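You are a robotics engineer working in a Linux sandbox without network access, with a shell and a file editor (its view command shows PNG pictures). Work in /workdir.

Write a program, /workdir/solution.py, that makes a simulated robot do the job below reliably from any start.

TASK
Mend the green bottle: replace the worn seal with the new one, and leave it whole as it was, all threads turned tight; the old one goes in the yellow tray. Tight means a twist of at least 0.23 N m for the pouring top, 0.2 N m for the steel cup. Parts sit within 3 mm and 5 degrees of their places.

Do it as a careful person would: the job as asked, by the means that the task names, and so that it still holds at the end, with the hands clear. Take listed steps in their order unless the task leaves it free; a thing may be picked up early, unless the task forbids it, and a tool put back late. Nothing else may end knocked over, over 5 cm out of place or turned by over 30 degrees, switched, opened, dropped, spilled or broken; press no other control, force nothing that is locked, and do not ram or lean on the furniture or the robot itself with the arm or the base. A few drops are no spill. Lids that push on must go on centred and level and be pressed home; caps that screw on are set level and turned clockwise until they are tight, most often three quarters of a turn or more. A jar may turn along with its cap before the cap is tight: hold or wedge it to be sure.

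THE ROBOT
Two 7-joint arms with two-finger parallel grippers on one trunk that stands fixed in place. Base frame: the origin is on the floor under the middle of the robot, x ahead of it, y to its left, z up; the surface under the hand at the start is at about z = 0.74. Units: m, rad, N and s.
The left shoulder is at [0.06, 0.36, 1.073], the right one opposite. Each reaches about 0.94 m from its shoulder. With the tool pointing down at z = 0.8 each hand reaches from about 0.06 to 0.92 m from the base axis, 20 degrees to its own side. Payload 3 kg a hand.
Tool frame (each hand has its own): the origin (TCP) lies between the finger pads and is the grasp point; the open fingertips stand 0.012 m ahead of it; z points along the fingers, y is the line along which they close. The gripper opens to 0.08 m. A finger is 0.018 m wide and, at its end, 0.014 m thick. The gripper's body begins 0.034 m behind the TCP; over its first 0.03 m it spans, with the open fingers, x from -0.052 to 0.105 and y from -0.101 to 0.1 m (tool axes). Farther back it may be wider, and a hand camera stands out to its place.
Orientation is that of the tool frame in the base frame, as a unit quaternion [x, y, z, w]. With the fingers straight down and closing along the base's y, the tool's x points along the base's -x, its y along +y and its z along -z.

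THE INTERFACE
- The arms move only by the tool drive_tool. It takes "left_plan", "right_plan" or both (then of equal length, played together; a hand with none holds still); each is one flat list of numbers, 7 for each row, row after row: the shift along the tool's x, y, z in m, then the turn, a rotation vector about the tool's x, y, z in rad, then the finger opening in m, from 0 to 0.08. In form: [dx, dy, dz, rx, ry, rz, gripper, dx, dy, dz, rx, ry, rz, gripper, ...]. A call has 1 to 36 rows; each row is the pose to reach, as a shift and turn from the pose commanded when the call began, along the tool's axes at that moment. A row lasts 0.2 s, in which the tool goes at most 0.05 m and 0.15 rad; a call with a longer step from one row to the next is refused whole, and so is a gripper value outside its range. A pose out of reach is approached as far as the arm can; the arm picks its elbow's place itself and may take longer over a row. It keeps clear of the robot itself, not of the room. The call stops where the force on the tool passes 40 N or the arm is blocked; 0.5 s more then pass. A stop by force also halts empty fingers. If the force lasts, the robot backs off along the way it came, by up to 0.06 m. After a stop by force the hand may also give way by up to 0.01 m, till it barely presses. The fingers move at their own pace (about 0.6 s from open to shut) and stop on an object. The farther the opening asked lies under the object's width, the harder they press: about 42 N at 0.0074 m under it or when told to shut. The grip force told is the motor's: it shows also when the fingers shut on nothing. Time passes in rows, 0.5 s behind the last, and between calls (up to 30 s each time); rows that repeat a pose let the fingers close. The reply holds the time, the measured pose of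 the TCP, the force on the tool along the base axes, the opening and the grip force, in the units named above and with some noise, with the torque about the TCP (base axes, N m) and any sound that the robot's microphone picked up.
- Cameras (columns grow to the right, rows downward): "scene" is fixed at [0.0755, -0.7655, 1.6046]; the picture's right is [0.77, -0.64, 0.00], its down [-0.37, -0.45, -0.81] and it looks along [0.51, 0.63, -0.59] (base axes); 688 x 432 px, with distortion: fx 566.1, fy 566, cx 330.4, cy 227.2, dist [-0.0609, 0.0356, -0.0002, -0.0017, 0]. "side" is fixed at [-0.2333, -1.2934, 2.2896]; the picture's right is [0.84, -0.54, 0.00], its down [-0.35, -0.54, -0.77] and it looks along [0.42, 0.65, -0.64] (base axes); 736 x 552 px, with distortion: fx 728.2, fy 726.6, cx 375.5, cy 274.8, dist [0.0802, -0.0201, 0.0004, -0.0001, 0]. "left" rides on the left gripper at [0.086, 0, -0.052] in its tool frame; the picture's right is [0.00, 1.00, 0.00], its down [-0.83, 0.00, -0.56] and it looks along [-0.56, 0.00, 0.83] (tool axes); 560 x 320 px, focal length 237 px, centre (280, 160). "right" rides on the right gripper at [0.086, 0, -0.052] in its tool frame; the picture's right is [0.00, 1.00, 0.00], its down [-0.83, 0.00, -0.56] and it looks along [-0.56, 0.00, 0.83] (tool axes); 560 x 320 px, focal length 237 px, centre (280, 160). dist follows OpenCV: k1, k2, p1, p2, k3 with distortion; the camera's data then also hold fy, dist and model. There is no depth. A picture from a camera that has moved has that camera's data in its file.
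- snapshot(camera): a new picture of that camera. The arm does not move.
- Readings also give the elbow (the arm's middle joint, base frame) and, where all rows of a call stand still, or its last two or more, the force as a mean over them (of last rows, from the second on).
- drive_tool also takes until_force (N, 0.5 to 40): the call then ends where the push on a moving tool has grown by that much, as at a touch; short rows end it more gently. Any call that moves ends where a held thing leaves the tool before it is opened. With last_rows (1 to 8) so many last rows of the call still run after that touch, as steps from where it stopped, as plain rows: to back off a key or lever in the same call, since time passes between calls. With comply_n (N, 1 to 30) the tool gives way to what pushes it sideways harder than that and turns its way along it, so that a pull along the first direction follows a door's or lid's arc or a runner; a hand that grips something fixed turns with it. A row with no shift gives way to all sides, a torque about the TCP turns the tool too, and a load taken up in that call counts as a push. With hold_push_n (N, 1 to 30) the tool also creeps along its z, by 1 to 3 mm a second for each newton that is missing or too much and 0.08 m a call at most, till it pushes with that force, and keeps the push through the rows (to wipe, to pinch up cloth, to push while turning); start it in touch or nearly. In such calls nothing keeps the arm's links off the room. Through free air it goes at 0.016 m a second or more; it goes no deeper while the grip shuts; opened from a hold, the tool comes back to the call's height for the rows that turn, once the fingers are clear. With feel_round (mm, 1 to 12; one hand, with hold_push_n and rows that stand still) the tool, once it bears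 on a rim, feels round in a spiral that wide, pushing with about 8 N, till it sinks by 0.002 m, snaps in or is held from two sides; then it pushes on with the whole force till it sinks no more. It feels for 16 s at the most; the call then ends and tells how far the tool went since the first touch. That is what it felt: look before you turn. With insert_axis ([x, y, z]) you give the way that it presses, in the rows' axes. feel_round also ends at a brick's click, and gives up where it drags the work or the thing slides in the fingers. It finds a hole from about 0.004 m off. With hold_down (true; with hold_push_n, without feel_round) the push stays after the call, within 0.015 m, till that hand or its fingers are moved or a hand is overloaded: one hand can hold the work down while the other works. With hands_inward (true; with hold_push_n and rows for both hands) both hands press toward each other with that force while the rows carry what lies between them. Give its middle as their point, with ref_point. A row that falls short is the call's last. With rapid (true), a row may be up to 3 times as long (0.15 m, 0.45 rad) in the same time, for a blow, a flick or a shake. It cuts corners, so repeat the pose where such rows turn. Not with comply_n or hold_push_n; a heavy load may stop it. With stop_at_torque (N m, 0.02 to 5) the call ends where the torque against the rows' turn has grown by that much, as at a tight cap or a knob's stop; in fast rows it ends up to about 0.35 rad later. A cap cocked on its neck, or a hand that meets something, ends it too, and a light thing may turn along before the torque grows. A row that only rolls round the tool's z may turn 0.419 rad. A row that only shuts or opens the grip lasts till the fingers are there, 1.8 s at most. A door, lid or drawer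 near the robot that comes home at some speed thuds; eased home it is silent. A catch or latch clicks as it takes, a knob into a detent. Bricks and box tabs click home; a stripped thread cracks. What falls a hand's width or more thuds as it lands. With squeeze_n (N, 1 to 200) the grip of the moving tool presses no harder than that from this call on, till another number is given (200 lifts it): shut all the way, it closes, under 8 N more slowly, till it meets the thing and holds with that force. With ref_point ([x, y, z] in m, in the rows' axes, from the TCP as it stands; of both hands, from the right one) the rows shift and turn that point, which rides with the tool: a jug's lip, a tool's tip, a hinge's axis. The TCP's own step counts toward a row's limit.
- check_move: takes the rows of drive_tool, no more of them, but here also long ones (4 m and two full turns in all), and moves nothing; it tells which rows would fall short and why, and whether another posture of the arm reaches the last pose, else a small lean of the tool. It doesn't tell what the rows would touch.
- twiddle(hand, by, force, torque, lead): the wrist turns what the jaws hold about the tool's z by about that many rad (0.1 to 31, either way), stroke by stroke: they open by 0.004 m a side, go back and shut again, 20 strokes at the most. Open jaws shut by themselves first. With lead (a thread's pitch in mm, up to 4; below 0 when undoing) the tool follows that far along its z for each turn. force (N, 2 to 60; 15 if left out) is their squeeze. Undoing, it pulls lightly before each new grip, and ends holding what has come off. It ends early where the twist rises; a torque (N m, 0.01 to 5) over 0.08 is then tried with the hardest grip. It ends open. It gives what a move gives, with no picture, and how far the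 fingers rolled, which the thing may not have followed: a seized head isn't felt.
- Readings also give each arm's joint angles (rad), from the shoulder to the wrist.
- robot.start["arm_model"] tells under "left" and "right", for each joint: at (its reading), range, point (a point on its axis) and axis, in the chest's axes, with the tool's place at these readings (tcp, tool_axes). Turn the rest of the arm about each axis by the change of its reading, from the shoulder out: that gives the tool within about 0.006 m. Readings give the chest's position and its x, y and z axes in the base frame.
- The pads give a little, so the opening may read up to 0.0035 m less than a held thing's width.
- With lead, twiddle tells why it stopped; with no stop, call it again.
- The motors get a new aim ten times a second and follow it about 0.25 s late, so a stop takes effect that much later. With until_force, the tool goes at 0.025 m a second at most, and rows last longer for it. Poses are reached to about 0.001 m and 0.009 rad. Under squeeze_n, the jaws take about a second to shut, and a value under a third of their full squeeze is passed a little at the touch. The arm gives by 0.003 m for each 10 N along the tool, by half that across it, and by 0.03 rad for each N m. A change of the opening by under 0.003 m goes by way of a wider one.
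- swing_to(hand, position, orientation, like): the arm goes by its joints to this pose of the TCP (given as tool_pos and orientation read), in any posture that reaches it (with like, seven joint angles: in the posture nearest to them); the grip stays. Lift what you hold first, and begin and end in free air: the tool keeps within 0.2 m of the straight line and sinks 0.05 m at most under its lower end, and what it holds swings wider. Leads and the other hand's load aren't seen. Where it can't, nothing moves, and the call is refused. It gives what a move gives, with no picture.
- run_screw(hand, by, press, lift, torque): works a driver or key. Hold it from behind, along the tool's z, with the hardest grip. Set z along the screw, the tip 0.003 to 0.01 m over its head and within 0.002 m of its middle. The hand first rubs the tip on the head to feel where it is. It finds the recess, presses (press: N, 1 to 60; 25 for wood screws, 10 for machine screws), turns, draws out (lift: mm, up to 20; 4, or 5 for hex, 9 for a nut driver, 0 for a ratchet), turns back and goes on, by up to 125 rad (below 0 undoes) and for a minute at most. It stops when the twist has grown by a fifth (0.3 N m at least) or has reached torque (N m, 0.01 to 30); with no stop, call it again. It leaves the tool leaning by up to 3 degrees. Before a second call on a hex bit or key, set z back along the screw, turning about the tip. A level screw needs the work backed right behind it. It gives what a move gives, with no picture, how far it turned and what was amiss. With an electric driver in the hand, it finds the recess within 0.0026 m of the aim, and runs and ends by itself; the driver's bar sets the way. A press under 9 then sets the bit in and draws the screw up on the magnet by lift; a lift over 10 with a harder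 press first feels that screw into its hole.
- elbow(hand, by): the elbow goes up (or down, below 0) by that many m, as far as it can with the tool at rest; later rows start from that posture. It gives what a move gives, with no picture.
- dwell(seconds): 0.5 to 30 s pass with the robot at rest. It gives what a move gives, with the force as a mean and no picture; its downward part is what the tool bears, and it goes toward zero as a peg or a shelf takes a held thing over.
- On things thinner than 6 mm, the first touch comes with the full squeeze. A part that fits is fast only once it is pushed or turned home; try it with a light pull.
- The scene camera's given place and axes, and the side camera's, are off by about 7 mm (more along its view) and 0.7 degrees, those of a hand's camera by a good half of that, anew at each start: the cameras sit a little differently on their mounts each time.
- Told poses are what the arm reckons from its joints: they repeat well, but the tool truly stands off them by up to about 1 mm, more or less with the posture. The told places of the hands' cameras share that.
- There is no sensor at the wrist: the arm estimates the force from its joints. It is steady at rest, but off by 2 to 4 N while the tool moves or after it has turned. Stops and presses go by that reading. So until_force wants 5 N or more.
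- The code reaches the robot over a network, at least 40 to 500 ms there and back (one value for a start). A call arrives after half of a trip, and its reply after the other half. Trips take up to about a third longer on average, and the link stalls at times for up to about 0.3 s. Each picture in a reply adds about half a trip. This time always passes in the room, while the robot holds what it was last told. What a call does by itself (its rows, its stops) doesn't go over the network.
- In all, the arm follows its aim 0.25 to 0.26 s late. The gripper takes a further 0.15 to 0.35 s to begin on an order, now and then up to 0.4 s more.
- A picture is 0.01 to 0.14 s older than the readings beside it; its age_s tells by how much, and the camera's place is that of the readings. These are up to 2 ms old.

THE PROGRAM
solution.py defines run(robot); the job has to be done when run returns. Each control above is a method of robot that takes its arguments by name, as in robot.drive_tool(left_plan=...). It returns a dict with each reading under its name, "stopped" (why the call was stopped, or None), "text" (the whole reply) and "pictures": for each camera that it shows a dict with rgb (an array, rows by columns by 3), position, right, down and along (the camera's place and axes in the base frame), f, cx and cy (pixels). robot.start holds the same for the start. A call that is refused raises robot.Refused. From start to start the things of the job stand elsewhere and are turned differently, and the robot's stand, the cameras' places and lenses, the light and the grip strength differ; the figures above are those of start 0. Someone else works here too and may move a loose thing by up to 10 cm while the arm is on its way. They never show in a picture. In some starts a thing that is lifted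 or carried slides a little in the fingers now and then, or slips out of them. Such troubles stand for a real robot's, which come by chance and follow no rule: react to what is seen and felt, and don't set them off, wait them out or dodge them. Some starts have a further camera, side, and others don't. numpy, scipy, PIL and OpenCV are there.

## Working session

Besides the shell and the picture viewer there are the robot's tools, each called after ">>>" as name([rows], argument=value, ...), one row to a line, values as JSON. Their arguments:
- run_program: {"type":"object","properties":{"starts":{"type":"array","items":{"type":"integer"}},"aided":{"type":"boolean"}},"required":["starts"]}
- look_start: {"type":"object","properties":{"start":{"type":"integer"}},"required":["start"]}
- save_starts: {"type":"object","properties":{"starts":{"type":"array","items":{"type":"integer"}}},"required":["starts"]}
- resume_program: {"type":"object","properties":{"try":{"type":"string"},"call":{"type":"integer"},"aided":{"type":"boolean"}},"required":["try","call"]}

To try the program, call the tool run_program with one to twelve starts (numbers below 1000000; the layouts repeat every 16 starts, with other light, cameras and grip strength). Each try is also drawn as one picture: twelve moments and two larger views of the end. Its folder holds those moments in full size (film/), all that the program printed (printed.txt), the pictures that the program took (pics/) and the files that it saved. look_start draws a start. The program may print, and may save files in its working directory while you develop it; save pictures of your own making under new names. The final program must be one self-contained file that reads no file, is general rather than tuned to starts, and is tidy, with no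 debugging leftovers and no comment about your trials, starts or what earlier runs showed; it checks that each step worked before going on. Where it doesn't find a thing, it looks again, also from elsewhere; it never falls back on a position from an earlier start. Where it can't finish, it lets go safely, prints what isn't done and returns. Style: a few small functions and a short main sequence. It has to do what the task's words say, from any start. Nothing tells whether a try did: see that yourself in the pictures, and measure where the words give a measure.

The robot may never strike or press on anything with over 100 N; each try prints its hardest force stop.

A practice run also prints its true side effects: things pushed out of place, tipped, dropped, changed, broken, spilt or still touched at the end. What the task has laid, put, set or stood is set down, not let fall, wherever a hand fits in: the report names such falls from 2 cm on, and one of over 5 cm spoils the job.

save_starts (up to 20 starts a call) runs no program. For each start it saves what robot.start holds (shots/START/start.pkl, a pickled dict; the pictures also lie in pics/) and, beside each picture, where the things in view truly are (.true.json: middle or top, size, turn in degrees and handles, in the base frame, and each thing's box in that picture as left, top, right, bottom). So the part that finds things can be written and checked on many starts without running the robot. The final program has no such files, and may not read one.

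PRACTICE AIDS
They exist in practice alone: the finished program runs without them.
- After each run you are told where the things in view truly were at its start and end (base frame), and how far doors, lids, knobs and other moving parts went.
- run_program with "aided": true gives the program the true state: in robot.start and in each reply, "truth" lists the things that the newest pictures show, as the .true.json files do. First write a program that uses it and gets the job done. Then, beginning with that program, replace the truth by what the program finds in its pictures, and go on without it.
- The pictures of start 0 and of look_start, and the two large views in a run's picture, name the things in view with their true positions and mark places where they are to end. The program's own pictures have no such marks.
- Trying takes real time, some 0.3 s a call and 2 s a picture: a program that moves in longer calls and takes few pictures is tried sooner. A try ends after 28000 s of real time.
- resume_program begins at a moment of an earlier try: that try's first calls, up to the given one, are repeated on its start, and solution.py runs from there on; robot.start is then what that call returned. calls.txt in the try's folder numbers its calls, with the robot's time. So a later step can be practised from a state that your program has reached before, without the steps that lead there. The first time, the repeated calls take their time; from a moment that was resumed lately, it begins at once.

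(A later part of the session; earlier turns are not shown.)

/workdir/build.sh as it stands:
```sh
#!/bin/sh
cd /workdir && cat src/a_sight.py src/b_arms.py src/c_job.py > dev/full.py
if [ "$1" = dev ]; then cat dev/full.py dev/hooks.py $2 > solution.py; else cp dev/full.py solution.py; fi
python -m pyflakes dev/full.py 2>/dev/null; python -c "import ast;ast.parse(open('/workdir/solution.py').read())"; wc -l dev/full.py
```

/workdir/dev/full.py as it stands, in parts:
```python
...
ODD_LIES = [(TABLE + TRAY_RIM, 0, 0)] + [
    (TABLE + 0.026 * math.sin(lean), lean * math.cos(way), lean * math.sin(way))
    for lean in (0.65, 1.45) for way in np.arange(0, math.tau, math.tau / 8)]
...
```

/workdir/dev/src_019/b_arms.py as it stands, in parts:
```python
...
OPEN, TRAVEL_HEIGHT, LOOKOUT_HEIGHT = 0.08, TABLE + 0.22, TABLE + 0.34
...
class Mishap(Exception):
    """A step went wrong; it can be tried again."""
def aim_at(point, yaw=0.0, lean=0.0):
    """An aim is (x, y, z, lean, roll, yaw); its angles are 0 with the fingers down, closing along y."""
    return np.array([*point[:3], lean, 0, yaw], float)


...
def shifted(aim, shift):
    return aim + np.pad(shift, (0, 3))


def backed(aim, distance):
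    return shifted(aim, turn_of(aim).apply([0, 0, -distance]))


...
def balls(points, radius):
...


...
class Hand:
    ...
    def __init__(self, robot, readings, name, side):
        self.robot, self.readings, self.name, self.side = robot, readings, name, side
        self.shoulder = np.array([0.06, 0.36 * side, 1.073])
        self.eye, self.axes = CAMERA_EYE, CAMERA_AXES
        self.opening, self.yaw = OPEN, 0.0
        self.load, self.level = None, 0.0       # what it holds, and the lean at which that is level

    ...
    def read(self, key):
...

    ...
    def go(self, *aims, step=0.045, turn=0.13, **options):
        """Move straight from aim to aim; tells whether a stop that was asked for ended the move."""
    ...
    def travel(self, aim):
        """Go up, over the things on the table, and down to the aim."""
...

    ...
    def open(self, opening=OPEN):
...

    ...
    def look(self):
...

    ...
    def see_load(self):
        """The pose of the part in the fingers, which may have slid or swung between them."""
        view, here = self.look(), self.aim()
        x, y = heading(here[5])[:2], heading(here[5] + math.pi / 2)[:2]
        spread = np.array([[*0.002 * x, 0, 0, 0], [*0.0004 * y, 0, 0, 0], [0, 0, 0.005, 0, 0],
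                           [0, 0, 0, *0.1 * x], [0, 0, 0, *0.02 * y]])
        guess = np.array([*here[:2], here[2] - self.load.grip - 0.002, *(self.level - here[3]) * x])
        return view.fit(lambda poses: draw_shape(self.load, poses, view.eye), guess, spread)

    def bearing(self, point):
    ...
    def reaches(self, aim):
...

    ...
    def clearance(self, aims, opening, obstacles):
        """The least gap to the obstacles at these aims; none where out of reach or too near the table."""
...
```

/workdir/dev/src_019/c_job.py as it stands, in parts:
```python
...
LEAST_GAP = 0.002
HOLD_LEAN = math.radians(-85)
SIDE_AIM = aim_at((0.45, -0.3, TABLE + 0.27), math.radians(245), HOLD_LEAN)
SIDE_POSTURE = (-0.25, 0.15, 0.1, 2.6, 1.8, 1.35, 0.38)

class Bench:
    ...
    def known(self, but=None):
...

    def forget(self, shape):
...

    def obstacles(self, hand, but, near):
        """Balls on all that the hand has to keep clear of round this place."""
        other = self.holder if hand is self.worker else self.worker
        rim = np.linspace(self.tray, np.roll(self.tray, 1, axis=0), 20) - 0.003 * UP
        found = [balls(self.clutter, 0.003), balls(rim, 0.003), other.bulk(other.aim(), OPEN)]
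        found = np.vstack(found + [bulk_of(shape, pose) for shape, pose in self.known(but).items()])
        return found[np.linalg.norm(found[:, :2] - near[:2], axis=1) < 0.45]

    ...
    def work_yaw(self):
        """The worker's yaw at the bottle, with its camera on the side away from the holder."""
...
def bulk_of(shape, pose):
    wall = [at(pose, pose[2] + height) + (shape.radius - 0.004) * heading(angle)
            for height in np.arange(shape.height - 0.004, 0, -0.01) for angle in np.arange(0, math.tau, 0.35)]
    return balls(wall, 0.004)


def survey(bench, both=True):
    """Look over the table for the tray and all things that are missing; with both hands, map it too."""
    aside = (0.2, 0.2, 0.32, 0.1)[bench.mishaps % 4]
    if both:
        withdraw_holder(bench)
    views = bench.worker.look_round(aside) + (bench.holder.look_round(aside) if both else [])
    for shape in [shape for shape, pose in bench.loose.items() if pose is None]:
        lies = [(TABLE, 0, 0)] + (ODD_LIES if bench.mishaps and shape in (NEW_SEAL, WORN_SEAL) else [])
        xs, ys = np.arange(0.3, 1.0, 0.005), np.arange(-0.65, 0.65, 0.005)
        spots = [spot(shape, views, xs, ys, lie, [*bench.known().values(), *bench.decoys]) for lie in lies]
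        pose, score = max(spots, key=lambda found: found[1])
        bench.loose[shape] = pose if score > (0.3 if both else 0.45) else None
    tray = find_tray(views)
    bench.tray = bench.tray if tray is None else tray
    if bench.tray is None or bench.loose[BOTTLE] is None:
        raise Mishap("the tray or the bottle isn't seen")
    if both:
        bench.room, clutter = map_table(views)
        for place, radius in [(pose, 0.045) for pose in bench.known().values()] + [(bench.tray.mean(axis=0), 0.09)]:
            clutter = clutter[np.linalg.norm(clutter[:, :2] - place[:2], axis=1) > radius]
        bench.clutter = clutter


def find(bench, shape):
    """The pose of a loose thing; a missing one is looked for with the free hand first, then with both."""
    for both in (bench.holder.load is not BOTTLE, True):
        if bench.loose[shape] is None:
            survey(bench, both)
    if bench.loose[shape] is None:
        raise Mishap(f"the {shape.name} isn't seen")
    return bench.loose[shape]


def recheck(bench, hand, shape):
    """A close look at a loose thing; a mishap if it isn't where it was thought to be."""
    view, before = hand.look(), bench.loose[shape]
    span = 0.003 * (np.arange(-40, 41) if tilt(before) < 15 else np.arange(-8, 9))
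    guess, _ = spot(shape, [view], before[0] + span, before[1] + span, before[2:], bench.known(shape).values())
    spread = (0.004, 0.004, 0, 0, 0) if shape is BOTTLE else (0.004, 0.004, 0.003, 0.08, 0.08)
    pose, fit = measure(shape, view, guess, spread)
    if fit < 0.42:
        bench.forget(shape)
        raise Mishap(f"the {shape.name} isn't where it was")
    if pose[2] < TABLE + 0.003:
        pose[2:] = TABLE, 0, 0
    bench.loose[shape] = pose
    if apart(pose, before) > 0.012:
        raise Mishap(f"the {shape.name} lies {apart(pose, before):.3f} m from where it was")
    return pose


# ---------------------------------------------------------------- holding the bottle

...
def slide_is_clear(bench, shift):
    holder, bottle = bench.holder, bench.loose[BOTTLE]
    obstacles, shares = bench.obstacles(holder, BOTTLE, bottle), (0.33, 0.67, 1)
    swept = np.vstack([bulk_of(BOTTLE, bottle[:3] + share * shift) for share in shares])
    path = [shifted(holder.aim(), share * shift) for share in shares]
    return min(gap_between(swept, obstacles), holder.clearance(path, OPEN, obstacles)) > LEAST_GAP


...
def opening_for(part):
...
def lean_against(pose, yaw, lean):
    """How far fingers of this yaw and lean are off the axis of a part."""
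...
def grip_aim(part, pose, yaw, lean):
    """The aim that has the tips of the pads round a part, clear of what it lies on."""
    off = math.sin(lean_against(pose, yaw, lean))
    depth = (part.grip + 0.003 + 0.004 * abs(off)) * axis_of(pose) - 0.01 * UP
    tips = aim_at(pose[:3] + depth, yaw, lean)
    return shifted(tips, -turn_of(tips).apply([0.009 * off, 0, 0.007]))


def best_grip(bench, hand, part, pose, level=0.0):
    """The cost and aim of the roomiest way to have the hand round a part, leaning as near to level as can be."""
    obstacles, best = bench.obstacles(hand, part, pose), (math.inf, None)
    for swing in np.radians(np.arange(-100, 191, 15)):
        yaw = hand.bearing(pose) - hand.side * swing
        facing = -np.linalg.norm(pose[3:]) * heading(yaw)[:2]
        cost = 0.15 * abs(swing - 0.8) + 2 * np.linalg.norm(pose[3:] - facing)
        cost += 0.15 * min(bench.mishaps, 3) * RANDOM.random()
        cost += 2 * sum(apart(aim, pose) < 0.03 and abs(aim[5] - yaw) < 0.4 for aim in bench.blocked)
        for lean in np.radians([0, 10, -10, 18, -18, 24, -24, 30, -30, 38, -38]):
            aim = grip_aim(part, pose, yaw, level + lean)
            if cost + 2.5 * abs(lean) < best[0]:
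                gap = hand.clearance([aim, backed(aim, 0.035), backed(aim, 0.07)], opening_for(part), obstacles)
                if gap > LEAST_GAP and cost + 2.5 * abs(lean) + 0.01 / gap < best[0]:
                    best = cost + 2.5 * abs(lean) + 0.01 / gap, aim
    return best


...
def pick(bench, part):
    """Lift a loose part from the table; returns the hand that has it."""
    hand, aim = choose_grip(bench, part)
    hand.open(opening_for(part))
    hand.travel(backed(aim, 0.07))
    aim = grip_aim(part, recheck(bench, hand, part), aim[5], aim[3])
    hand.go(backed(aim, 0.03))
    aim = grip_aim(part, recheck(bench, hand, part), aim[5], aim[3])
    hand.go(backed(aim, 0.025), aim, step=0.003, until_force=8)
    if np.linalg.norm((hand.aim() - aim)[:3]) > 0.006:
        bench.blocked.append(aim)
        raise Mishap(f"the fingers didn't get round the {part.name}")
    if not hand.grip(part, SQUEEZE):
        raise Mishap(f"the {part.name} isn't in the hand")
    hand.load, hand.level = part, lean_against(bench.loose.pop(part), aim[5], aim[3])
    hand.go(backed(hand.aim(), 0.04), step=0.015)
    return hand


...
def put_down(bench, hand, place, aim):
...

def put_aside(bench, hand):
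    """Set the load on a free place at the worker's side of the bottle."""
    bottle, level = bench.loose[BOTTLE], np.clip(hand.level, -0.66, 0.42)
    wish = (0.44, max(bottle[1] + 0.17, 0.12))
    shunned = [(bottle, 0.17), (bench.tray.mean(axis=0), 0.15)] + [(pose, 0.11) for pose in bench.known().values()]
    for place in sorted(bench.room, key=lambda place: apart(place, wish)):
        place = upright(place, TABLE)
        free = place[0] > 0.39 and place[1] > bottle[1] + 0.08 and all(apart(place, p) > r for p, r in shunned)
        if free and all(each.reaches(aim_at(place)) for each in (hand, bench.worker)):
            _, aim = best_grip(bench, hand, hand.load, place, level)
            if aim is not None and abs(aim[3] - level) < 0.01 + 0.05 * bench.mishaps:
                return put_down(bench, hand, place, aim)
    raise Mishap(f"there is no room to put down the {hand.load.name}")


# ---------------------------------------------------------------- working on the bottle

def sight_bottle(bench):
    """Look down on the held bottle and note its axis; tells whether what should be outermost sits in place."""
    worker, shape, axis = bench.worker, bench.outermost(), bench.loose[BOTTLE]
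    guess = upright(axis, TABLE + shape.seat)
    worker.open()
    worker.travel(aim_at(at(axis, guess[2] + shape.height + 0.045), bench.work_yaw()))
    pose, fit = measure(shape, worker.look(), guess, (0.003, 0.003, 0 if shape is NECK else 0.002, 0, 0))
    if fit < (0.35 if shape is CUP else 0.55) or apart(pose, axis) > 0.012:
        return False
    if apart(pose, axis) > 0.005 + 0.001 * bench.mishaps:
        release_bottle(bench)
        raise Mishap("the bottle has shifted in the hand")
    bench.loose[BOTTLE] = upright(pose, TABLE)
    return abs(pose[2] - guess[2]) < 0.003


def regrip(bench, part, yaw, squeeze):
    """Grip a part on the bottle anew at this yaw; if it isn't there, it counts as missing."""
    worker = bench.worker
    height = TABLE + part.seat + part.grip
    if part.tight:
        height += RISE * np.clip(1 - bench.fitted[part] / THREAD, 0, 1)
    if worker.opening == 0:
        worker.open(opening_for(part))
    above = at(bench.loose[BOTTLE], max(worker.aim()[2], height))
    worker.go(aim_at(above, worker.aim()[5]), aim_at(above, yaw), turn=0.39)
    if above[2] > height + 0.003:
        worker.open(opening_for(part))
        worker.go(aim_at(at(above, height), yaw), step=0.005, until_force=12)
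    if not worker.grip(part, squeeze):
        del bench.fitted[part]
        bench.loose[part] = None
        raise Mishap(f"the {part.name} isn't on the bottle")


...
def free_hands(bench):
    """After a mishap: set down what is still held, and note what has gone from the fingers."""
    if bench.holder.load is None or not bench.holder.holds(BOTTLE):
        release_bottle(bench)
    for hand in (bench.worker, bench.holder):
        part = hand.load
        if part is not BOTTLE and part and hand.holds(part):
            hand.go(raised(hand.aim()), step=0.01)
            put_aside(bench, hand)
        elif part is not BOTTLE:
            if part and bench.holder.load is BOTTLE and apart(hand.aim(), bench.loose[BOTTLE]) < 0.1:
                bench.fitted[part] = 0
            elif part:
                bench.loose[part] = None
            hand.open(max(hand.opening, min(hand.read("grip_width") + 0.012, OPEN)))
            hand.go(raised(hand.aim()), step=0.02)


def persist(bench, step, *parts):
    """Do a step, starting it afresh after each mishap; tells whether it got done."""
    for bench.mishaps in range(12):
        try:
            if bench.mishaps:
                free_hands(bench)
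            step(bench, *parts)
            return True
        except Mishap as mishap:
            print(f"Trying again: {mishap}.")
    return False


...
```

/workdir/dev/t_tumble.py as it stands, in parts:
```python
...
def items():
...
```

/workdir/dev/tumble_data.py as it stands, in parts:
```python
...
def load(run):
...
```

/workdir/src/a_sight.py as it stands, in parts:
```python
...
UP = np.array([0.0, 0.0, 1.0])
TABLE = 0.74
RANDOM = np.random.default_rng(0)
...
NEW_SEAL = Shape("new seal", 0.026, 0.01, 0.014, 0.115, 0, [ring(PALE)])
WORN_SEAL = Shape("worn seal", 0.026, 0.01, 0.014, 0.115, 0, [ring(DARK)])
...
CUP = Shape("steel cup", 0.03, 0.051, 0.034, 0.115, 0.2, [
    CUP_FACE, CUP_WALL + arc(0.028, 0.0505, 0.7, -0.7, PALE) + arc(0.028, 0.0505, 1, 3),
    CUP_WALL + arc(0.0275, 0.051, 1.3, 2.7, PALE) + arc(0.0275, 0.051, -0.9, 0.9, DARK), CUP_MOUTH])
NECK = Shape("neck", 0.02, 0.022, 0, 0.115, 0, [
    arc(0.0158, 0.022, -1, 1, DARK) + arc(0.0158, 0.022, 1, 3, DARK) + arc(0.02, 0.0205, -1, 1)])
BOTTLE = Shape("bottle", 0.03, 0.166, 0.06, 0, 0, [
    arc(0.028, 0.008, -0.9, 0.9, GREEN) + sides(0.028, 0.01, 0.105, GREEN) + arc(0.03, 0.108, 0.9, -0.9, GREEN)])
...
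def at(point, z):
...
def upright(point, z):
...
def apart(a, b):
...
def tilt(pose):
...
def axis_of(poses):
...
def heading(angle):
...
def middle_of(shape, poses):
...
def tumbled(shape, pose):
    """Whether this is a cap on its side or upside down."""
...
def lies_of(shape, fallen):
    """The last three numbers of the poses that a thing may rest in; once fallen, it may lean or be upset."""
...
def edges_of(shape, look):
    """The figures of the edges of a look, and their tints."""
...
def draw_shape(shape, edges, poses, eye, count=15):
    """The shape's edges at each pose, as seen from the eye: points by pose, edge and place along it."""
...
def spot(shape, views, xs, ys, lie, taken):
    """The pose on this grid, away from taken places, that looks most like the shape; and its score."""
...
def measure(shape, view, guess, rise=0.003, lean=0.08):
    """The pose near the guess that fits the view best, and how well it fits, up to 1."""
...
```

```bash
cd /workdir && python - <<'E'
s=open('src/b_arms.py').read()
s=s.replace('''        return view.fit(lambda poses: draw_shape(self.load, poses, view.eye), guess, spread)
''','''        edges, _ = edges_of(self.load, 0)
        return view.fit(lambda poses: draw_shape(self.load, edges, poses, view.eye), guess, spread)
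''')
s=s.replace("self.load, self.level = None, 0.0       # what it holds, and the lean at which that is level","self.load, self.level = None, 0.0       # what it holds, and the lean at which that is level, if any")
open('src/b_arms.py','w').write(s)

s=open('src/c_job.py').read()
def rep(a,b):
    global s
    assert s.count(a)==1,(s.count(a),a)
    s=s.replace(a,b)
rep('''HOLD_LEAN = math.radians(-85)
''','''HOLD_LEAN = math.radians(-85)
TIP_FROM, TIP_TO = math.radians(26), math.radians(-58)      # the leans between which a tumbled cap is turned
''')
rep('''    def obstacles(self''','''    def lose(self, thing):
        """Note that a thing is missing. If it may have fallen on the open bottle, it is felt for there first."""
        self.loose[thing] = None
        if thing is not BOTTLE and CUP not in self.fitted:
            del self.loose[thing]
            self.fitted[thing] = 0

    def obstacles(self''')
rep('''    wall = [at(pose, pose[2] + height) + (shape.radius - 0.004) * heading(angle)
            for height in np.arange(shape.height - 0.004, 0, -0.01) for angle in np.arange(0, math.tau, 0.35)]
    return balls(wall, 0.004)
''','''    wall = [height * UP + (shape.radius - 0.004) * heading(angle)
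            for height in np.arange(shape.height - 0.004, 0, -0.01) for angle in np.arange(0, math.tau, 0.35)]
    return balls(pose[:3] + Rotation.from_rotvec([-pose[4], pose[3], 0]).apply(wall), 0.004)
''')
rep('''        lies = [(TABLE, 0, 0)] + (ODD_LIES if bench.mishaps and shape in (NEW_SEAL, WORN_SEAL) else [])
        xs, ys = np.arange(0.3, 1.0, 0.005), np.arange(-0.65, 0.65, 0.005)
        spots = [spot(shape, views, xs, ys, lie, [*bench.known().values(), *bench.decoys]) for lie in lies]
''','''        xs, ys = np.arange(0.3, 1.0, 0.005), np.arange(-0.65, 0.65, 0.005)
        taken = [*bench.known().values(), *bench.decoys]
        spots = [spot(shape, views, xs, ys, lie, taken) for lie in lies_of(shape, bench.mishaps > 0)]
''')
rep('''        for place, radius in [(pose, 0.045) for pose in bench.known().values()] + [(bench.tray.mean(axis=0), 0.09)]:
''','''        things = [(middle_of(*thing), 0.06 if tumbled(*thing) else 0.045) for thing in bench.known().items()]
        for place, radius in things + [(bench.tray.mean(axis=0), 0.09)]:
''')
rep('''    if bench.loose[shape] is None:
        raise Mishap(f"the {shape.name} isn't seen")
''','''    if bench.loose[shape] is None:
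        bench.lose(shape)
        raise Mishap(f"the {shape.name} isn't seen")
''')
rep(s[s.index('def recheck'):s.index('# ---------------------------------------------------------------- holding')],'''def recheck(bench, hand, shape, any_way_up=False):
    """A close look at a loose thing; a mishap if it doesn't lie where and how it was thought to."""
    view, before, fits = hand.look(), bench.loose[shape], []
    span = 0.003 * (np.arange(-40, 41) if shape.tight or tilt(before) < 15 else np.arange(-8, 9))
    for lie in lies_of(shape, True) if any_way_up else [before[2:]]:
        guess, _ = spot(shape, [view], before[0] + span, before[1] + span, lie, bench.known(shape).values())
        fits.append(measure(shape, view, guess, 0, 0) if shape is BOTTLE else measure(shape, view, guess))
    pose, fit = max(fits, key=lambda found: found[1])
    if fit < 0.42:
        bench.forget(shape)
        raise Mishap(f"the {shape.name} isn't where it was")
    if pose[2] < TABLE + 0.003:
        pose[2:] = TABLE, 0, 0
    bench.loose[shape] = pose
    shift, turn = apart(middle_of(shape, pose), middle_of(shape, before)), np.cross(axis_of(pose), axis_of(before))
    if shift > 0.012:
        raise Mishap(f"the {shape.name} lies {shift:.3f} m from where it was")
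    if any_way_up and (abs(tilt(pose) - tilt(before)) > 45 or np.linalg.norm(turn) > 0.25):
        raise Mishap(f"the {shape.name} lies another way up")
    return pose


''')
rep("bulk_of(BOTTLE, bottle[:3] + share * shift)","bulk_of(BOTTLE, upright(bottle[:3] + share * shift, TABLE))")
rep('''    """The aim that has the tips of the pads round a part, clear of what it lies on."""
''','''    """The aim that has the tips of the pads round a part, clear of what it lies on."""
    if tumbled(part, pose):
        return backed(aim_at(middle_of(part, pose), yaw, lean), 0.006)
''')
rep('''def best_grip(''','''def yaw_cost(part, pose, yaw):
    """How ill a yaw suits a tilted part: the pads should meet it squarely, with its top toward the camera."""
    if tumbled(part, pose):
        along, across = axis_of(pose) @ heading(yaw), axis_of(pose) @ heading(yaw + math.pi / 2)
        return max(along, 0) if abs(across) < 0.14 else math.inf
    return 2 * np.linalg.norm(pose[3:] + np.linalg.norm(pose[3:]) * heading(yaw)[:2])


def best_grip(''')
rep('''    obstacles, best = bench.obstacles(hand, part, pose), (math.inf, None)
''','''    obstacles, best = bench.obstacles(hand, part, pose), (math.inf, None)
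    level = TIP_FROM if tumbled(part, pose) else level
''')
rep('''        facing = -np.linalg.norm(pose[3:]) * heading(yaw)[:2]
        cost = 0.15 * abs(swing - 0.8) + 2 * np.linalg.norm(pose[3:] - facing)
        cost += 0.15 * min(bench.mishaps, 3) * RANDOM.random()
''','''        cost = yaw_cost(part, pose, yaw) + 0.15 * (abs(swing - 0.8) + min(bench.mishaps, 3) * RANDOM.random())
''')
rep('''    aim = grip_aim(part, recheck(bench, hand, part), aim[5], aim[3])
    hand.go(backed(aim, 0.03))
    aim = grip_aim(part, recheck(bench, hand, part), aim[5], aim[3])
''','''    pose = recheck(bench, hand, part, any_way_up=part.tight > 0)
    if not tumbled(part, pose):
        hand.go(backed(grip_aim(part, pose, aim[5], aim[3]), 0.03))
        pose = recheck(bench, hand, part)
    aim = grip_aim(part, pose, aim[5], aim[3])
''')
rep('''    hand.load, hand.level = part, lean_against(bench.loose.pop(part), aim[5], aim[3])
''','''    del bench.loose[part]
    hand.load, hand.level = part, math.inf if tumbled(part, pose) else lean_against(pose, aim[5], aim[3])
''')
rep(s[s.index('def put_aside'):s.index('# ---------------------------------------------------------------- working')],'''def free_places(bench, hand):
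    """Places for a part at the worker's side of the bottle, the handiest first."""
    bottle = bench.loose[BOTTLE]
    wish = (0.44, max(bottle[1] + 0.17, 0.12))
    shunned = [(bottle, 0.17), (bench.tray.mean(axis=0), 0.15)] + [(pose, 0.11) for pose in bench.known().values()]
    for place in sorted(bench.room, key=lambda place: apart(place, wish)):
        free = place[0] > 0.39 and place[1] > bottle[1] + 0.08 and all(apart(place, p) > r for p, r in shunned)
        if free and all(each.reaches(aim_at(at(place, TABLE))) for each in (hand, bench.worker)):
            yield upright(place, TABLE)
    raise Mishap(f"there is no room to put down the {hand.load.name}")


def tip_up(bench, hand):
    """Set down a tumbled cap; the worker leans far over to do so, which turns it a quarter toward upright."""
    cap, yaw = hand.load, -hand.side * math.pi / 2
    leans = (TIP_TO if hand is bench.worker else hand.aim()[3], TIP_FROM)
    for place in free_places(bench, hand):
        aims = [backed(aim_at(at(place, TABLE + 0.03), yaw, lean), back) for lean in leans for back in (0.006, 0.07)]
        if hand.clearance(aims, opening_for(cap), bench.obstacles(hand, cap, place)) > 0.015:
            break
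    hand.travel(shifted(aims[0], 0.02 * UP))
    hand.go(shifted(aims[0], -0.018 * UP), step=0.002, until_force=7)
    hand.open(opening_for(cap))
    bench.loose[cap] = place
    hand.go(backed(hand.aim(), 0.07), step=0.02)
    hand.go(backed(grip_aim(cap, place, yaw, 0), 0.08))
    recheck(bench, hand, cap, any_way_up=True)


def put_aside(bench, hand):
    if hand.level == math.inf:
        return tip_up(bench, hand)
    level = np.clip(hand.level, -0.66, 0.42)
    for place in free_places(bench, hand):
        _, aim = best_grip(bench, hand, hand.load, place, level)
        if aim is not None and abs(aim[3] - level) < 0.01 + 0.05 * bench.mishaps:
            return put_down(bench, hand, place, aim)


''')
rep("measure(shape, worker.look(), guess, (0.003, 0.003, 0 if shape is NECK else 0.002, 0, 0))","measure(shape, worker.look(), guess, 0 if shape is NECK else 0.002, 0)")
rep('''        worker.open(opening_for(part))
        worker.go(aim_at(at(above, height), yaw), step=0.005, until_force=12)
''','''        worker.open(OPEN if abs(yaw - bench.work_yaw()) < 0.3 else opening_for(part))
        worker.go(aim_at(at(above, height), yaw), step=0.005, until_force=12)
''')
rep('''            if part and bench.holder.load is BOTTLE and apart(hand.aim(), bench.loose[BOTTLE]) < 0.1:
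                bench.fitted[part] = 0
            elif part:
                bench.loose[part] = None
''','''            if part:
                bench.lose(part)
''')
rep("for bench.mishaps in range(12):","for bench.mishaps in range(20):")
open('src/c_job.py','w').write(s)
E
./build.sh && cat dev/t_recheck.py | head -40
```

```text
1088 dev/full.py
import sys,glob; sys.path.insert(0,'/workdir/dev')
from t_sight import *
SH={'steel cup':S.CUP,'pouring top':S.TOP,'new seal':S.NEW_SEAL,'worn seal':S.WORN_SEAL,'vacuum bottle':S.BOTTLE}
HALF={"new seal": 0.005, "worn seal": 0.005, "pouring top": 0.015, "steel cup": 0.0255, "vacuum bottle": 0.0685}
def job(run):
    c=cams(run); out=[]
    for a in load(run,['recheck'])[::2]+load(run,['sight_bottle']):
        v=view(a,c)
        T={n:np.array(t['centre']) for n,t in a['truth'].items() if n in SH and t['centre']}
        if a['tag'].startswith('sight'):
            g=S.upright(a['p'],S.TABLE+S.NECK.seat); p,l=S.measure(S.NECK,v,g,(0.003,0.003,0,0,0)); s=v.sharpness(S.draw_shape(S.NECK,p[None],v.eye))[0]
            out.append(('neck',a['p'][2]<0.93,l,s,run[-2:],S.apart(p,g))); continue
        n='vacuum bottle' if 'hold_bottle' in a['tag'] else min(T,key=lambda n:S.apart(T[n],a['p']))
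        sh=SH[n]; z=T[n][2]-HALF[n]; span=np.arange(-0.12,0.12,0.003)
        for true in(True,False):
            g,_=S.spot(sh,[v],T[n][0]+span,T[n][1]+span,z,[t for k,t in T.items() if (k!=n and S.apart(t,T[n])>0.02) or not true])
            p,l=S.measure(sh,v,g,(0.004,0.004,0,0,0) if sh is S.BOTTLE else (0.004,0.004,0.003,0.08,0.08))
            s=v.sharpness(S.draw_shape(sh,p[None],v.eye))[0]
            out.append((n,true,l,s,run[-2:],S.apart(p,T[n])))
    return out
if __name__=='__main__':
    with Pool(2) as P: r=sum(P.map(job,sorted(glob.glob('/workdir/runs/016_*'))),[])
    for n in list(SH)+['neck']:
        for true in(True,False):
            x=np.array([(l,s,(l+s)/2,d) for k,t,l,s,_,d in r if k==n and t==true])
            print(n,true,len(x),'l',np.percentile(x[:,0],[0,10,50,90,100]).round(2),'s',np.percentile(x[:,1],[0,10,50,90,100]).round(2),'mean',np.percentile(x[:,2],[0,10,50,90,100]).round(2),'d',np.percentile(x[:,3],[0,100]))
```

```bash
cd /workdir; ls; ls dev runs; cat build.sh; wc -l src/*; cat src/a_sight.py
```

```text
build.sh
dev
pics
runs
shots
solution.py
src
start0
dev:
aid.py
ba.py
ba_cup.pkl
ba_cup.py
ba_geo.py
ba_geo2.py
ba_pad.py
ba_pad2.py
cal.py
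data.py
e1.py
e10.py
e11.py
e2.py
e3.py
e4.py
e5.py
e6.py
e7.py
e8.py
e9.py
e_drop.py
e_lean.py
e_odd.py
e_tumble.py
ev.sh
full.py
hooks.py
kin.py
lg.sh
lib0.py
mont.py
mount.pkl
off.py
quiet.py
src_019
t1.py
t_b.py
t_fore.py
t_m2.py
t_m3.py
t_m4.py
t_meas.py
t_odd.py
t_odd2.py
t_pad.py
t_plan.py
t_recheck.py
t_sight.py
t_survey.py
t_tumble.py
tumble_data.py
v1.py
vis.py

runs:
002_start0
003_start6
004_start0
005_start0
006_start0
007_start0
008_start0
009_start0
010_start5
011_start1
011_start4
012_start0
012_start14
012_start15
012_start2
012_start6
012_start9
013_start16
013_start17
013_start18
013_start19
013_start20
013_start21
013_start23
013_start24
013_start26
013_start27
013_start28
013_start29
014_start0
014_start11
014_start15
014_start2
014_start4
014_start5
015_start11
015_start2
016_start33
016_start34
016_start35
016_start38
016_start39
016_start40
016_start41
016_start42
016_start43
016_start44
016_start45
016_start46
017_start48
017_start49
017_start50
017_start51
017_start52
017_start53
018_start54
018_start55
018_start56
018_start57
018_start58
018_start60
019_start100
019_start101
019_start102
019_start103
019_start104
019_start105
019_start106
019_start107
019_start108
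019_start109
019_start110
019_start111
020_start106
021_start101
021_start104
021_start106
021_start107
022_start106
023_start106
024_start106
#!/bin/sh
cd /workdir && cat src/a_sight.py src/b_arms.py src/c_job.py > dev/full.py
if [ "$1" = dev ]; then cat dev/full.py dev/hooks.py $2 > solution.py; else cp dev/full.py solution.py; fi
python -m pyflakes dev/full.py 2>/dev/null; python -c "import ast;ast.parse(open('/workdir/solution.py').read())"; wc -l dev/full.py
  302 src/a_sight.py
  187 src/b_arms.py
  599 src/c_job.py
 1088 total
"""Replace the worn seal of the green vacuum bottle.

The right hand holds the bottle from the side while the left one works on it from above. Things are
found with the hand cameras, by laying the edges of their known shapes over the pictures.
A pose is (x, y, z, tilt to x, tilt to y): the middle of a thing's underside and the lean of its axis.
"""
import math
from collections import namedtuple

import cv2
import numpy as np
from scipy.ndimage import binary_erosion
from scipy.spatial.distance import cdist
from scipy.spatial.transform import Rotation

UP = np.array([0.0, 0.0, 1.0])
TABLE = 0.74
RANDOM = np.random.default_rng(0)

# ---------------------------------------------------------------- the things

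# A tint weighs the step in log red, green and blue across an edge, from its right side to its left.
PLAIN, PALE, DARK = (0, 0, 0), (-2.5, 0, 2.5), (-0.7, -0.7, -0.7)
GREEN, RED = (-3, 3, 0), (1.5, -1.5, 0)

# grip: TCP over the underside; seat: underside over the table when in place; tight: twist, N m.
# looks: its edges when upright and, of a cap, on its side from the closed end, from the mouth, and upside down.
Shape = namedtuple("Shape", "name radius height grip seat tight looks")
Shape.__hash__ = lambda shape: hash(shape.name)


def arc(radius, height, first, last, tint=PLAIN):
    """An edge round the axis, in quarter turns: 0 faces the camera, 1 and -1 lie on the outline.

    Heights are counted toward the end that is nearer to the camera.
    """
    return [(radius, height, height, first, last, tint)]


def sides(radius, low, high, tint=PLAIN):
    return [(radius, low, high, 1, 1, tint), (radius, high, low, -1, -1, tint)]


def ring(tint):
    return (arc(0.0262, 0.01, 1, 3, tint) + arc(0.0262, 0, -0.9, 0.9, tint) + arc(0.0262, 0.01, -1, 1)
            + arc(0.021, 0.01, 0.9, -0.9, tint) + arc(0.021, 0, 2.6, 1.4, tint) + arc(0.021, 0.01, 1, 3))


TOP_FACE = (arc(0.026, 0, -0.9, 0.9, DARK) + sides(0.026, 0.002, 0.022, DARK) + arc(0.026, 0.024, -1, 1)
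            + arc(0.023, 0.027, 1.3, 2.7, DARK) + arc(0.023, 0.027, -1, 1)
            + arc(0.0092, 0.027, -1, 1, RED) + arc(0.0092, 0.03, 1, 3, RED) + arc(0.0092, 0.03, -1, 1))
TOP_MOUTH = (arc(0.026, 0.006, -1, 1, DARK) + sides(0.026, 0.006, 0.03, DARK) + arc(0.026, 0.03, 1, 3, DARK)
             + arc(0.026, 0.03, -1, 1) + arc(0.0205, 0.03, -1, 1) + arc(0.0205, 0.03, 1, 3))
CUP_FACE = (arc(0.03, 0, -0.9, 0.9) + sides(0.03, 0.004, 0.044) + arc(0.03, 0.0477, -1, 1, PALE)
            + arc(0.0271, 0.051, 1.2, 2.8, PALE) + arc(0.0271, 0.051, -1, 1))
CUP_MOUTH = (arc(0.03, 0.003, -1, 1) + sides(0.03, 0.003, 0.047) + arc(0.03, 0.051, -1, 1, PALE)
             + arc(0.03, 0.051, 1, 3, PALE) + arc(0.027, 0.051, -1, 1) + arc(0.027, 0.051, 1, 3))
CUP_WALL = arc(0.03, 0.001, -0.75, 0.75, PALE) + sides(0.0275, 0.008, 0.043, PALE)

NEW_SEAL = Shape("new seal", 0.026, 0.01, 0.014, 0.115, 0, [ring(PALE)])
WORN_SEAL = Shape("worn seal", 0.026, 0.01, 0.014, 0.115, 0, [ring(DARK)])
TOP = Shape("pouring top", 0.026, 0.03, 0.019, 0.125, 0.23, [TOP_FACE, TOP_FACE, TOP_MOUTH, TOP_MOUTH])
CUP = Shape("steel cup", 0.03, 0.051, 0.034, 0.115, 0.2, [
    CUP_FACE, CUP_WALL + arc(0.028, 0.0505, 0.7, -0.7, PALE) + arc(0.028, 0.0505, 1, 3),
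    CUP_WALL + arc(0.0275, 0.051, 1.3, 2.7, PALE) + arc(0.0275, 0.051, -0.9, 0.9, DARK), CUP_MOUTH])
NECK = Shape("neck", 0.02, 0.022, 0, 0.115, 0, [
    arc(0.0158, 0.022, -1, 1, DARK) + arc(0.0158, 0.022, 1, 3, DARK) + arc(0.02, 0.0205, -1, 1)])
BOTTLE = Shape("bottle", 0.03, 0.166, 0.06, 0, 0, [
    arc(0.028, 0.008, -0.9, 0.9, GREEN) + sides(0.028, 0.01, 0.105, GREEN) + arc(0.03, 0.108, 0.9, -0.9, GREEN)])
TRAY_SIZE, TRAY_RIM, TRAY_FLOOR = (0.1, 0.12), 0.022, 0.004

# The ends of a finger pad's edges, from the middle of its face; the first four have it on their left.
PAD_EDGES = np.array([
    [(9, 8.5, 9.6), (9, 0, 9.6)], [(9, 9.4, -4), (9, 9.4, 8.5)], [(-9, 0.33, 0), (-9, 0.33, -5)],
    [(-7, 8.65, -5.3), (7, 8.65, -5.3)], [(9, 1, -5.3), (9, 8, -5.3)], [(9, 14.5, -4), (9, 14.5, 8)],
    [(-9, 1, -5.3), (-9, 8, -5.3)]]) / 1000


def at(point, z):
    return np.array([point[0], point[1], z], float)


def upright(point, z):
    return np.array([point[0], point[1], z, 0, 0], float)


def apart(a, b):
    return math.hypot(a[0] - b[0], a[1] - b[1])


def tilt(pose):
    return math.degrees(math.hypot(*pose[3:]))


def axis_of(poses):
    angle = np.linalg.norm(poses[..., 3:], axis=-1, keepdims=True)
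    return np.concatenate([poses[..., 3:] * np.sinc(angle / math.pi), np.cos(angle)], axis=-1)


def heading(angle):
    return np.array([math.cos(angle), math.sin(angle), 0.0])


def unit(vectors):
    return vectors / (np.linalg.norm(vectors, axis=-1, keepdims=True) + 1e-9)


def grid(*ticks):
    return np.stack(np.meshgrid(*ticks, indexing="ij"), axis=-1)


def middle_of(shape, poses):
    return poses[..., :3] + axis_of(poses) * shape.height / 2


def tumbled(shape, pose):
    """Whether this is a cap on its side or upside down."""
    return shape.tight > 0 and tilt(pose) > 45


def lies_of(shape, fallen):
    """The last three numbers of the poses that a thing may rest in; once fallen, it may lean or be upset."""
    def leaning(height, lean, count, step):
        return [(TABLE + height, *lean * heading(step * number)[:2]) for number in range(count)]

    lies = [(TABLE, 0, 0)]
    if fallen and shape.tight:
        lies += leaning(shape.radius, math.pi / 2, 12, math.pi / 6) + [(TABLE + shape.height, math.pi, 0)]
    elif fallen and shape is not BOTTLE:
        lies += [(TABLE + TRAY_RIM, 0, 0)]
        for lean in (0.65, 1.45):
            lies += leaning(shape.radius * math.sin(lean), lean, 8, math.pi / 4)
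    return lies


# ---------------------------------------------------------------- seeing

class View:
    """A picture with the place and axes (right, down, along) of its camera."""

    def __init__(self, picture, eye, axes):
        self.eye, self.axes, self.focal = eye, axes, picture["f"]
        self.centre = np.float32([picture["cx"], picture["cy"]]) - 0.5
        rgb = cv2.GaussianBlur(picture["rgb"].astype(np.float32), (0, 0), 0.8) + 6
        self.logs = np.log(rgb)
        self.shade = rgb / cv2.GaussianBlur(rgb.mean(axis=2), (0, 0), 15)[..., None]

    def project(self, points):
        local = ((points - self.eye) @ self.axes.T).astype(np.float32)
        scale = self.focal / np.maximum(local[..., 2:], 0.005)
        return local[..., :2] * scale + self.centre, scale

    def sample(self, image, pixels):
        rows = pixels.reshape(len(pixels), -1, 2)
        values = cv2.remap(image, rows, None, cv2.INTER_LINEAR, borderValue=(math.nan,) * 3)
        return values.reshape(pixels.shape[:-1] + image.shape[2:])

    def hues(self, points):
        """Log red over green and green over blue at these points, less those of the table's wood."""
        hues = self.logs[..., :2] - self.logs[..., 1:]
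        woody = np.all((hues > (0.08, 0.2)) & (hues < (0.7, 1.0)), axis=2)
        wood = np.median(hues[woody], axis=0) if woody.any() else np.float32(math.nan)
        return self.sample(hues - wood, self.project(points)[0])

    def _steps(self, image, curves, reach):
        pixels, scale = self.project(curves)
        along = np.gradient(pixels, axis=-2)
        across = unit(along)[..., ::-1] * np.float32([1, -1]) * np.maximum(reach * scale, 1)
        steps = self.sample(image, pixels + across) - self.sample(image, pixels - across)
        weight = np.linalg.norm(along, axis=-1) ** 0.5
        return np.nan_to_num(steps), weight / (weight.sum(axis=(1, 2), keepdims=True) + 1e-9)

    def likeness(self, curves, tints, reach):
        """For each set of curves: how well the colours on their two sides fit the tints, up to 1."""
        tinted = tints.any(axis=1)
        steps, share = self._steps(self.logs, curves[:, tinted], reach)
        match = np.einsum("ncpk,ck->ncp", steps, tints[tinted].astype(np.float32))
        return (np.clip(match, -1, 1) * share).sum(axis=(1, 2))

    def sharpness(self, curves, reach=0):
        """For each set of curves: how much of them lies on edges of the picture, up to 1."""
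        steps, share = self._steps(self.shade, curves, reach)
        return (np.tanh(np.linalg.norm(steps, axis=-1) / 0.4) * share).sum(axis=(1, 2))

    def fit(self, draw, guess, spread, tints=None):
        """Cross-entropy search, coarse to fine, for the numbers that draw() turns into the best curves."""
        cover = spread.T @ spread
        for count, blur in [(5000, 1), (1500, 0.7), (800, 0.5), (500, 0.35)] + [(300, 0)] * 7:
            trials = RANDOM.multivariate_normal(guess, cover, count)
            curves = draw(trials)
            if blur and tints is not None:
                score = self.sharpness(curves, 0.002 * blur) + self.likeness(curves, tints, 0.002 * blur)
            else:
                score = self.sharpness(curves, 0.001 * blur)
            best = trials[np.argsort(score)[-30:]]
            guess, cover = best.mean(axis=0), 1.2 * np.cov(best.T) + 0.2 * cover
        return guess


def look_of(shape, poses, eye):
    """Which of its looks a thing shows to the eye at each pose."""
    axis = axis_of(poses)
    from_mouth = np.sum(axis * (eye - middle_of(shape, poses)), axis=-1) < 0
    return np.where(abs(axis[..., 2]) < 0.7, 1 + from_mouth, 3 * from_mouth) % len(shape.looks)


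def edges_of(shape, look):
    """The figures of the edges of a look, and their tints."""
    return np.array([edge[:5] for edge in shape.looks[look]]), np.array([edge[5] for edge in shape.looks[look]])


def draw_shape(shape, edges, poses, eye, count=15):
    """The shape's edges at each pose, as seen from the eye: points by pose, edge and place along it."""
    radius, low, high, first, last = (edges - np.array([0, 1, 1, 0, 0]) * shape.height / 2).T
    axis, middle = axis_of(poses), middle_of(shape, poses)
    axis *= np.sign(np.sum(axis * (eye - middle), axis=1, keepdims=True))
    sideways = np.cross(axis, eye - middle)
    frames = np.stack([np.cross(unit(sideways), axis), unit(sideways), axis], axis=1)
    beyond = np.arcsin(np.minimum(radius / (np.linalg.norm(sideways, axis=1)[:, None] + 1e-9), 1))
    angle = np.linspace(first, last, count, axis=1) * math.pi / 2
    angle = (angle - beyond[..., None] * np.sin(angle)).astype(np.float32)
    local = np.stack([radius[:, None] * np.cos(angle), radius[:, None] * np.sin(angle),
                      np.broadcast_to(np.linspace(low, high, count, axis=1), angle.shape)], axis=-1)
    return local @ frames[:, None] + middle[:, None, None]


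def spot(shape, views, xs, ys, lie, taken):
    """The pose on this grid, away from taken places, that looks most like the shape; and its score."""
    poses = grid(xs, ys, *lie).reshape(len(xs), len(ys), 5)
    maps = []
    for view in views:
        looks, scores = look_of(shape, poses, view.eye), np.zeros(poses.shape[:2])
        for look in np.unique(looks):
            edges, tints = edges_of(shape, look)
            scores[looks == look] = np.concatenate([
                view.likeness(draw_shape(shape, edges, batch, view.eye, 7), tints, 0.0025)
                for batch in np.array_split(poses[looks == look], 1 + np.sum(looks == look) // 500)])
        if tilt(poses[0, 0]) > 20 and not shape.tight:      # seen edge-on, a ring would fit any line
            scores *= unit(view.eye - poses[..., :3]) @ axis_of(poses[0, 0]) > 0.55
        maps.append(cv2.GaussianBlur(cv2.dilate(scores, np.ones((3, 3))), (3, 3), 0.5))
    scores = np.sort(maps, axis=0)[-2:].mean(axis=0)
    for place in taken:
        scores[np.linalg.norm(poses[..., :2] - place[:2], axis=-1) < 0.04] = -1
    return poses.reshape(-1, 5)[scores.argmax()], scores.max()


def measure(shape, view, guess, rise=0.003, lean=0.08):
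    """The pose near the guess that fits the view best, and how well it fits, up to 1."""
    edges, tints = edges_of(shape, look_of(shape, guess, view.eye))

    def draw(poses):
        if tumbled(shape, guess):       # it rests on its side or its end, so only its bearing is open
            poses[:, 2], poses[:, 3:] = guess[2], unit(poses[:, 3:]) * np.linalg.norm(guess[3:])
        return draw_shape(shape, edges, poses, view.eye)

    pose = view.fit(draw, guess, np.diag([0.004, 0.004, rise, lean, lean]), tints)
    curves = draw(pose[None])
    return pose, (view.likeness(curves, tints, 0.0015)[0] + view.sharpness(curves)[0]) / 2


def calibrate(picture, eye, axes, opening):
    """How far a hand camera sits off its told mount (x, y, z, roll), from where it sees the finger pads."""
    pad = np.linspace(PAD_EDGES[:, 0], PAD_EDGES[:, 1], 9, axis=1) + (0, opening / 2, 0)
    pads = np.concatenate([pad, pad[:, ::-1] * (1, -1, 1)])

    def draw(errors):
        rolls = Rotation.from_rotvec(errors[:, 3:] * axes[2]).as_matrix()
        return (pads - eye - errors[:, None, None, :3]) @ rolls[:, None] + eye

    tints = np.array(([DARK] * 4 + [PLAIN] * 3) * 2)
    return View(picture, eye, axes).fit(draw, np.zeros(4), np.diag([0.005, 0.004, 0.005, 0.005]), tints)


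def find_tray(views):
    """The corners of the tray's rim: the yellow patch that is most nearly an oblong of its size."""
    cells = grid(np.arange(0.3, 1.0, 0.002), np.arange(-0.7, 0.7, 0.002), [TABLE + TRAY_RIM])[:, :, 0]
    best, corners = 0.3, None
    for view in views:
        hues = view.hues(cells)
        yellow = (hues[..., 1] - hues[..., 0] > 0.3) & (hues[..., 0] > -0.4) & (hues[..., 1] > 0.1)
        yellow = cv2.morphologyEx(yellow.astype(np.uint8), cv2.MORPH_OPEN, np.ones((3, 3)))
        for patch in cv2.findContours(yellow, cv2.RETR_EXTERNAL, cv2.CHAIN_APPROX_SIMPLE)[0]:
            box = cv2.minAreaRect(patch)
            misfit = np.abs(np.sort(box[1]) * 0.002 / TRAY_SIZE - 1).sum()
            misfit += 2 * (1 - cv2.contourArea(patch) / max(np.prod(box[1]), 1))
            if misfit < best:
                best, corners = misfit, cells[0, 0] + np.pad(cv2.boxPoints(box)[:, ::-1] * 0.002, ((0, 0), (0, 1)))
    return corners


def map_table(views):
    """Places with bare wood all round them, and points on whatever else stands on the table.

    What no two views show as wood is taken to be solid, rising from its near edge like a heap or an easel.
    """
    cells = grid(np.arange(0.3, 1.05, 0.01), np.arange(-0.7, 0.7, 0.01), TABLE + np.arange(0.005, 0.25, 0.015))
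    strangeness = np.array([np.linalg.norm(view.hues(cells), axis=-1) for view in views])
    bare = (strangeness < 0.2).sum(axis=0) >= 2
    solid = ~bare & ((strangeness >= 0.2).sum(axis=0) >= 2)
    for layer in range(1, solid.shape[2]):
        solid[..., layer] &= solid[..., layer - 1] & np.pad(solid[:-1, :, layer - 1], ((1, 0), (0, 0)))
    return cells[:, :, 0][binary_erosion(bare[..., 0], iterations=6)], cells[solid & ~binary_erosion(solid)]
```

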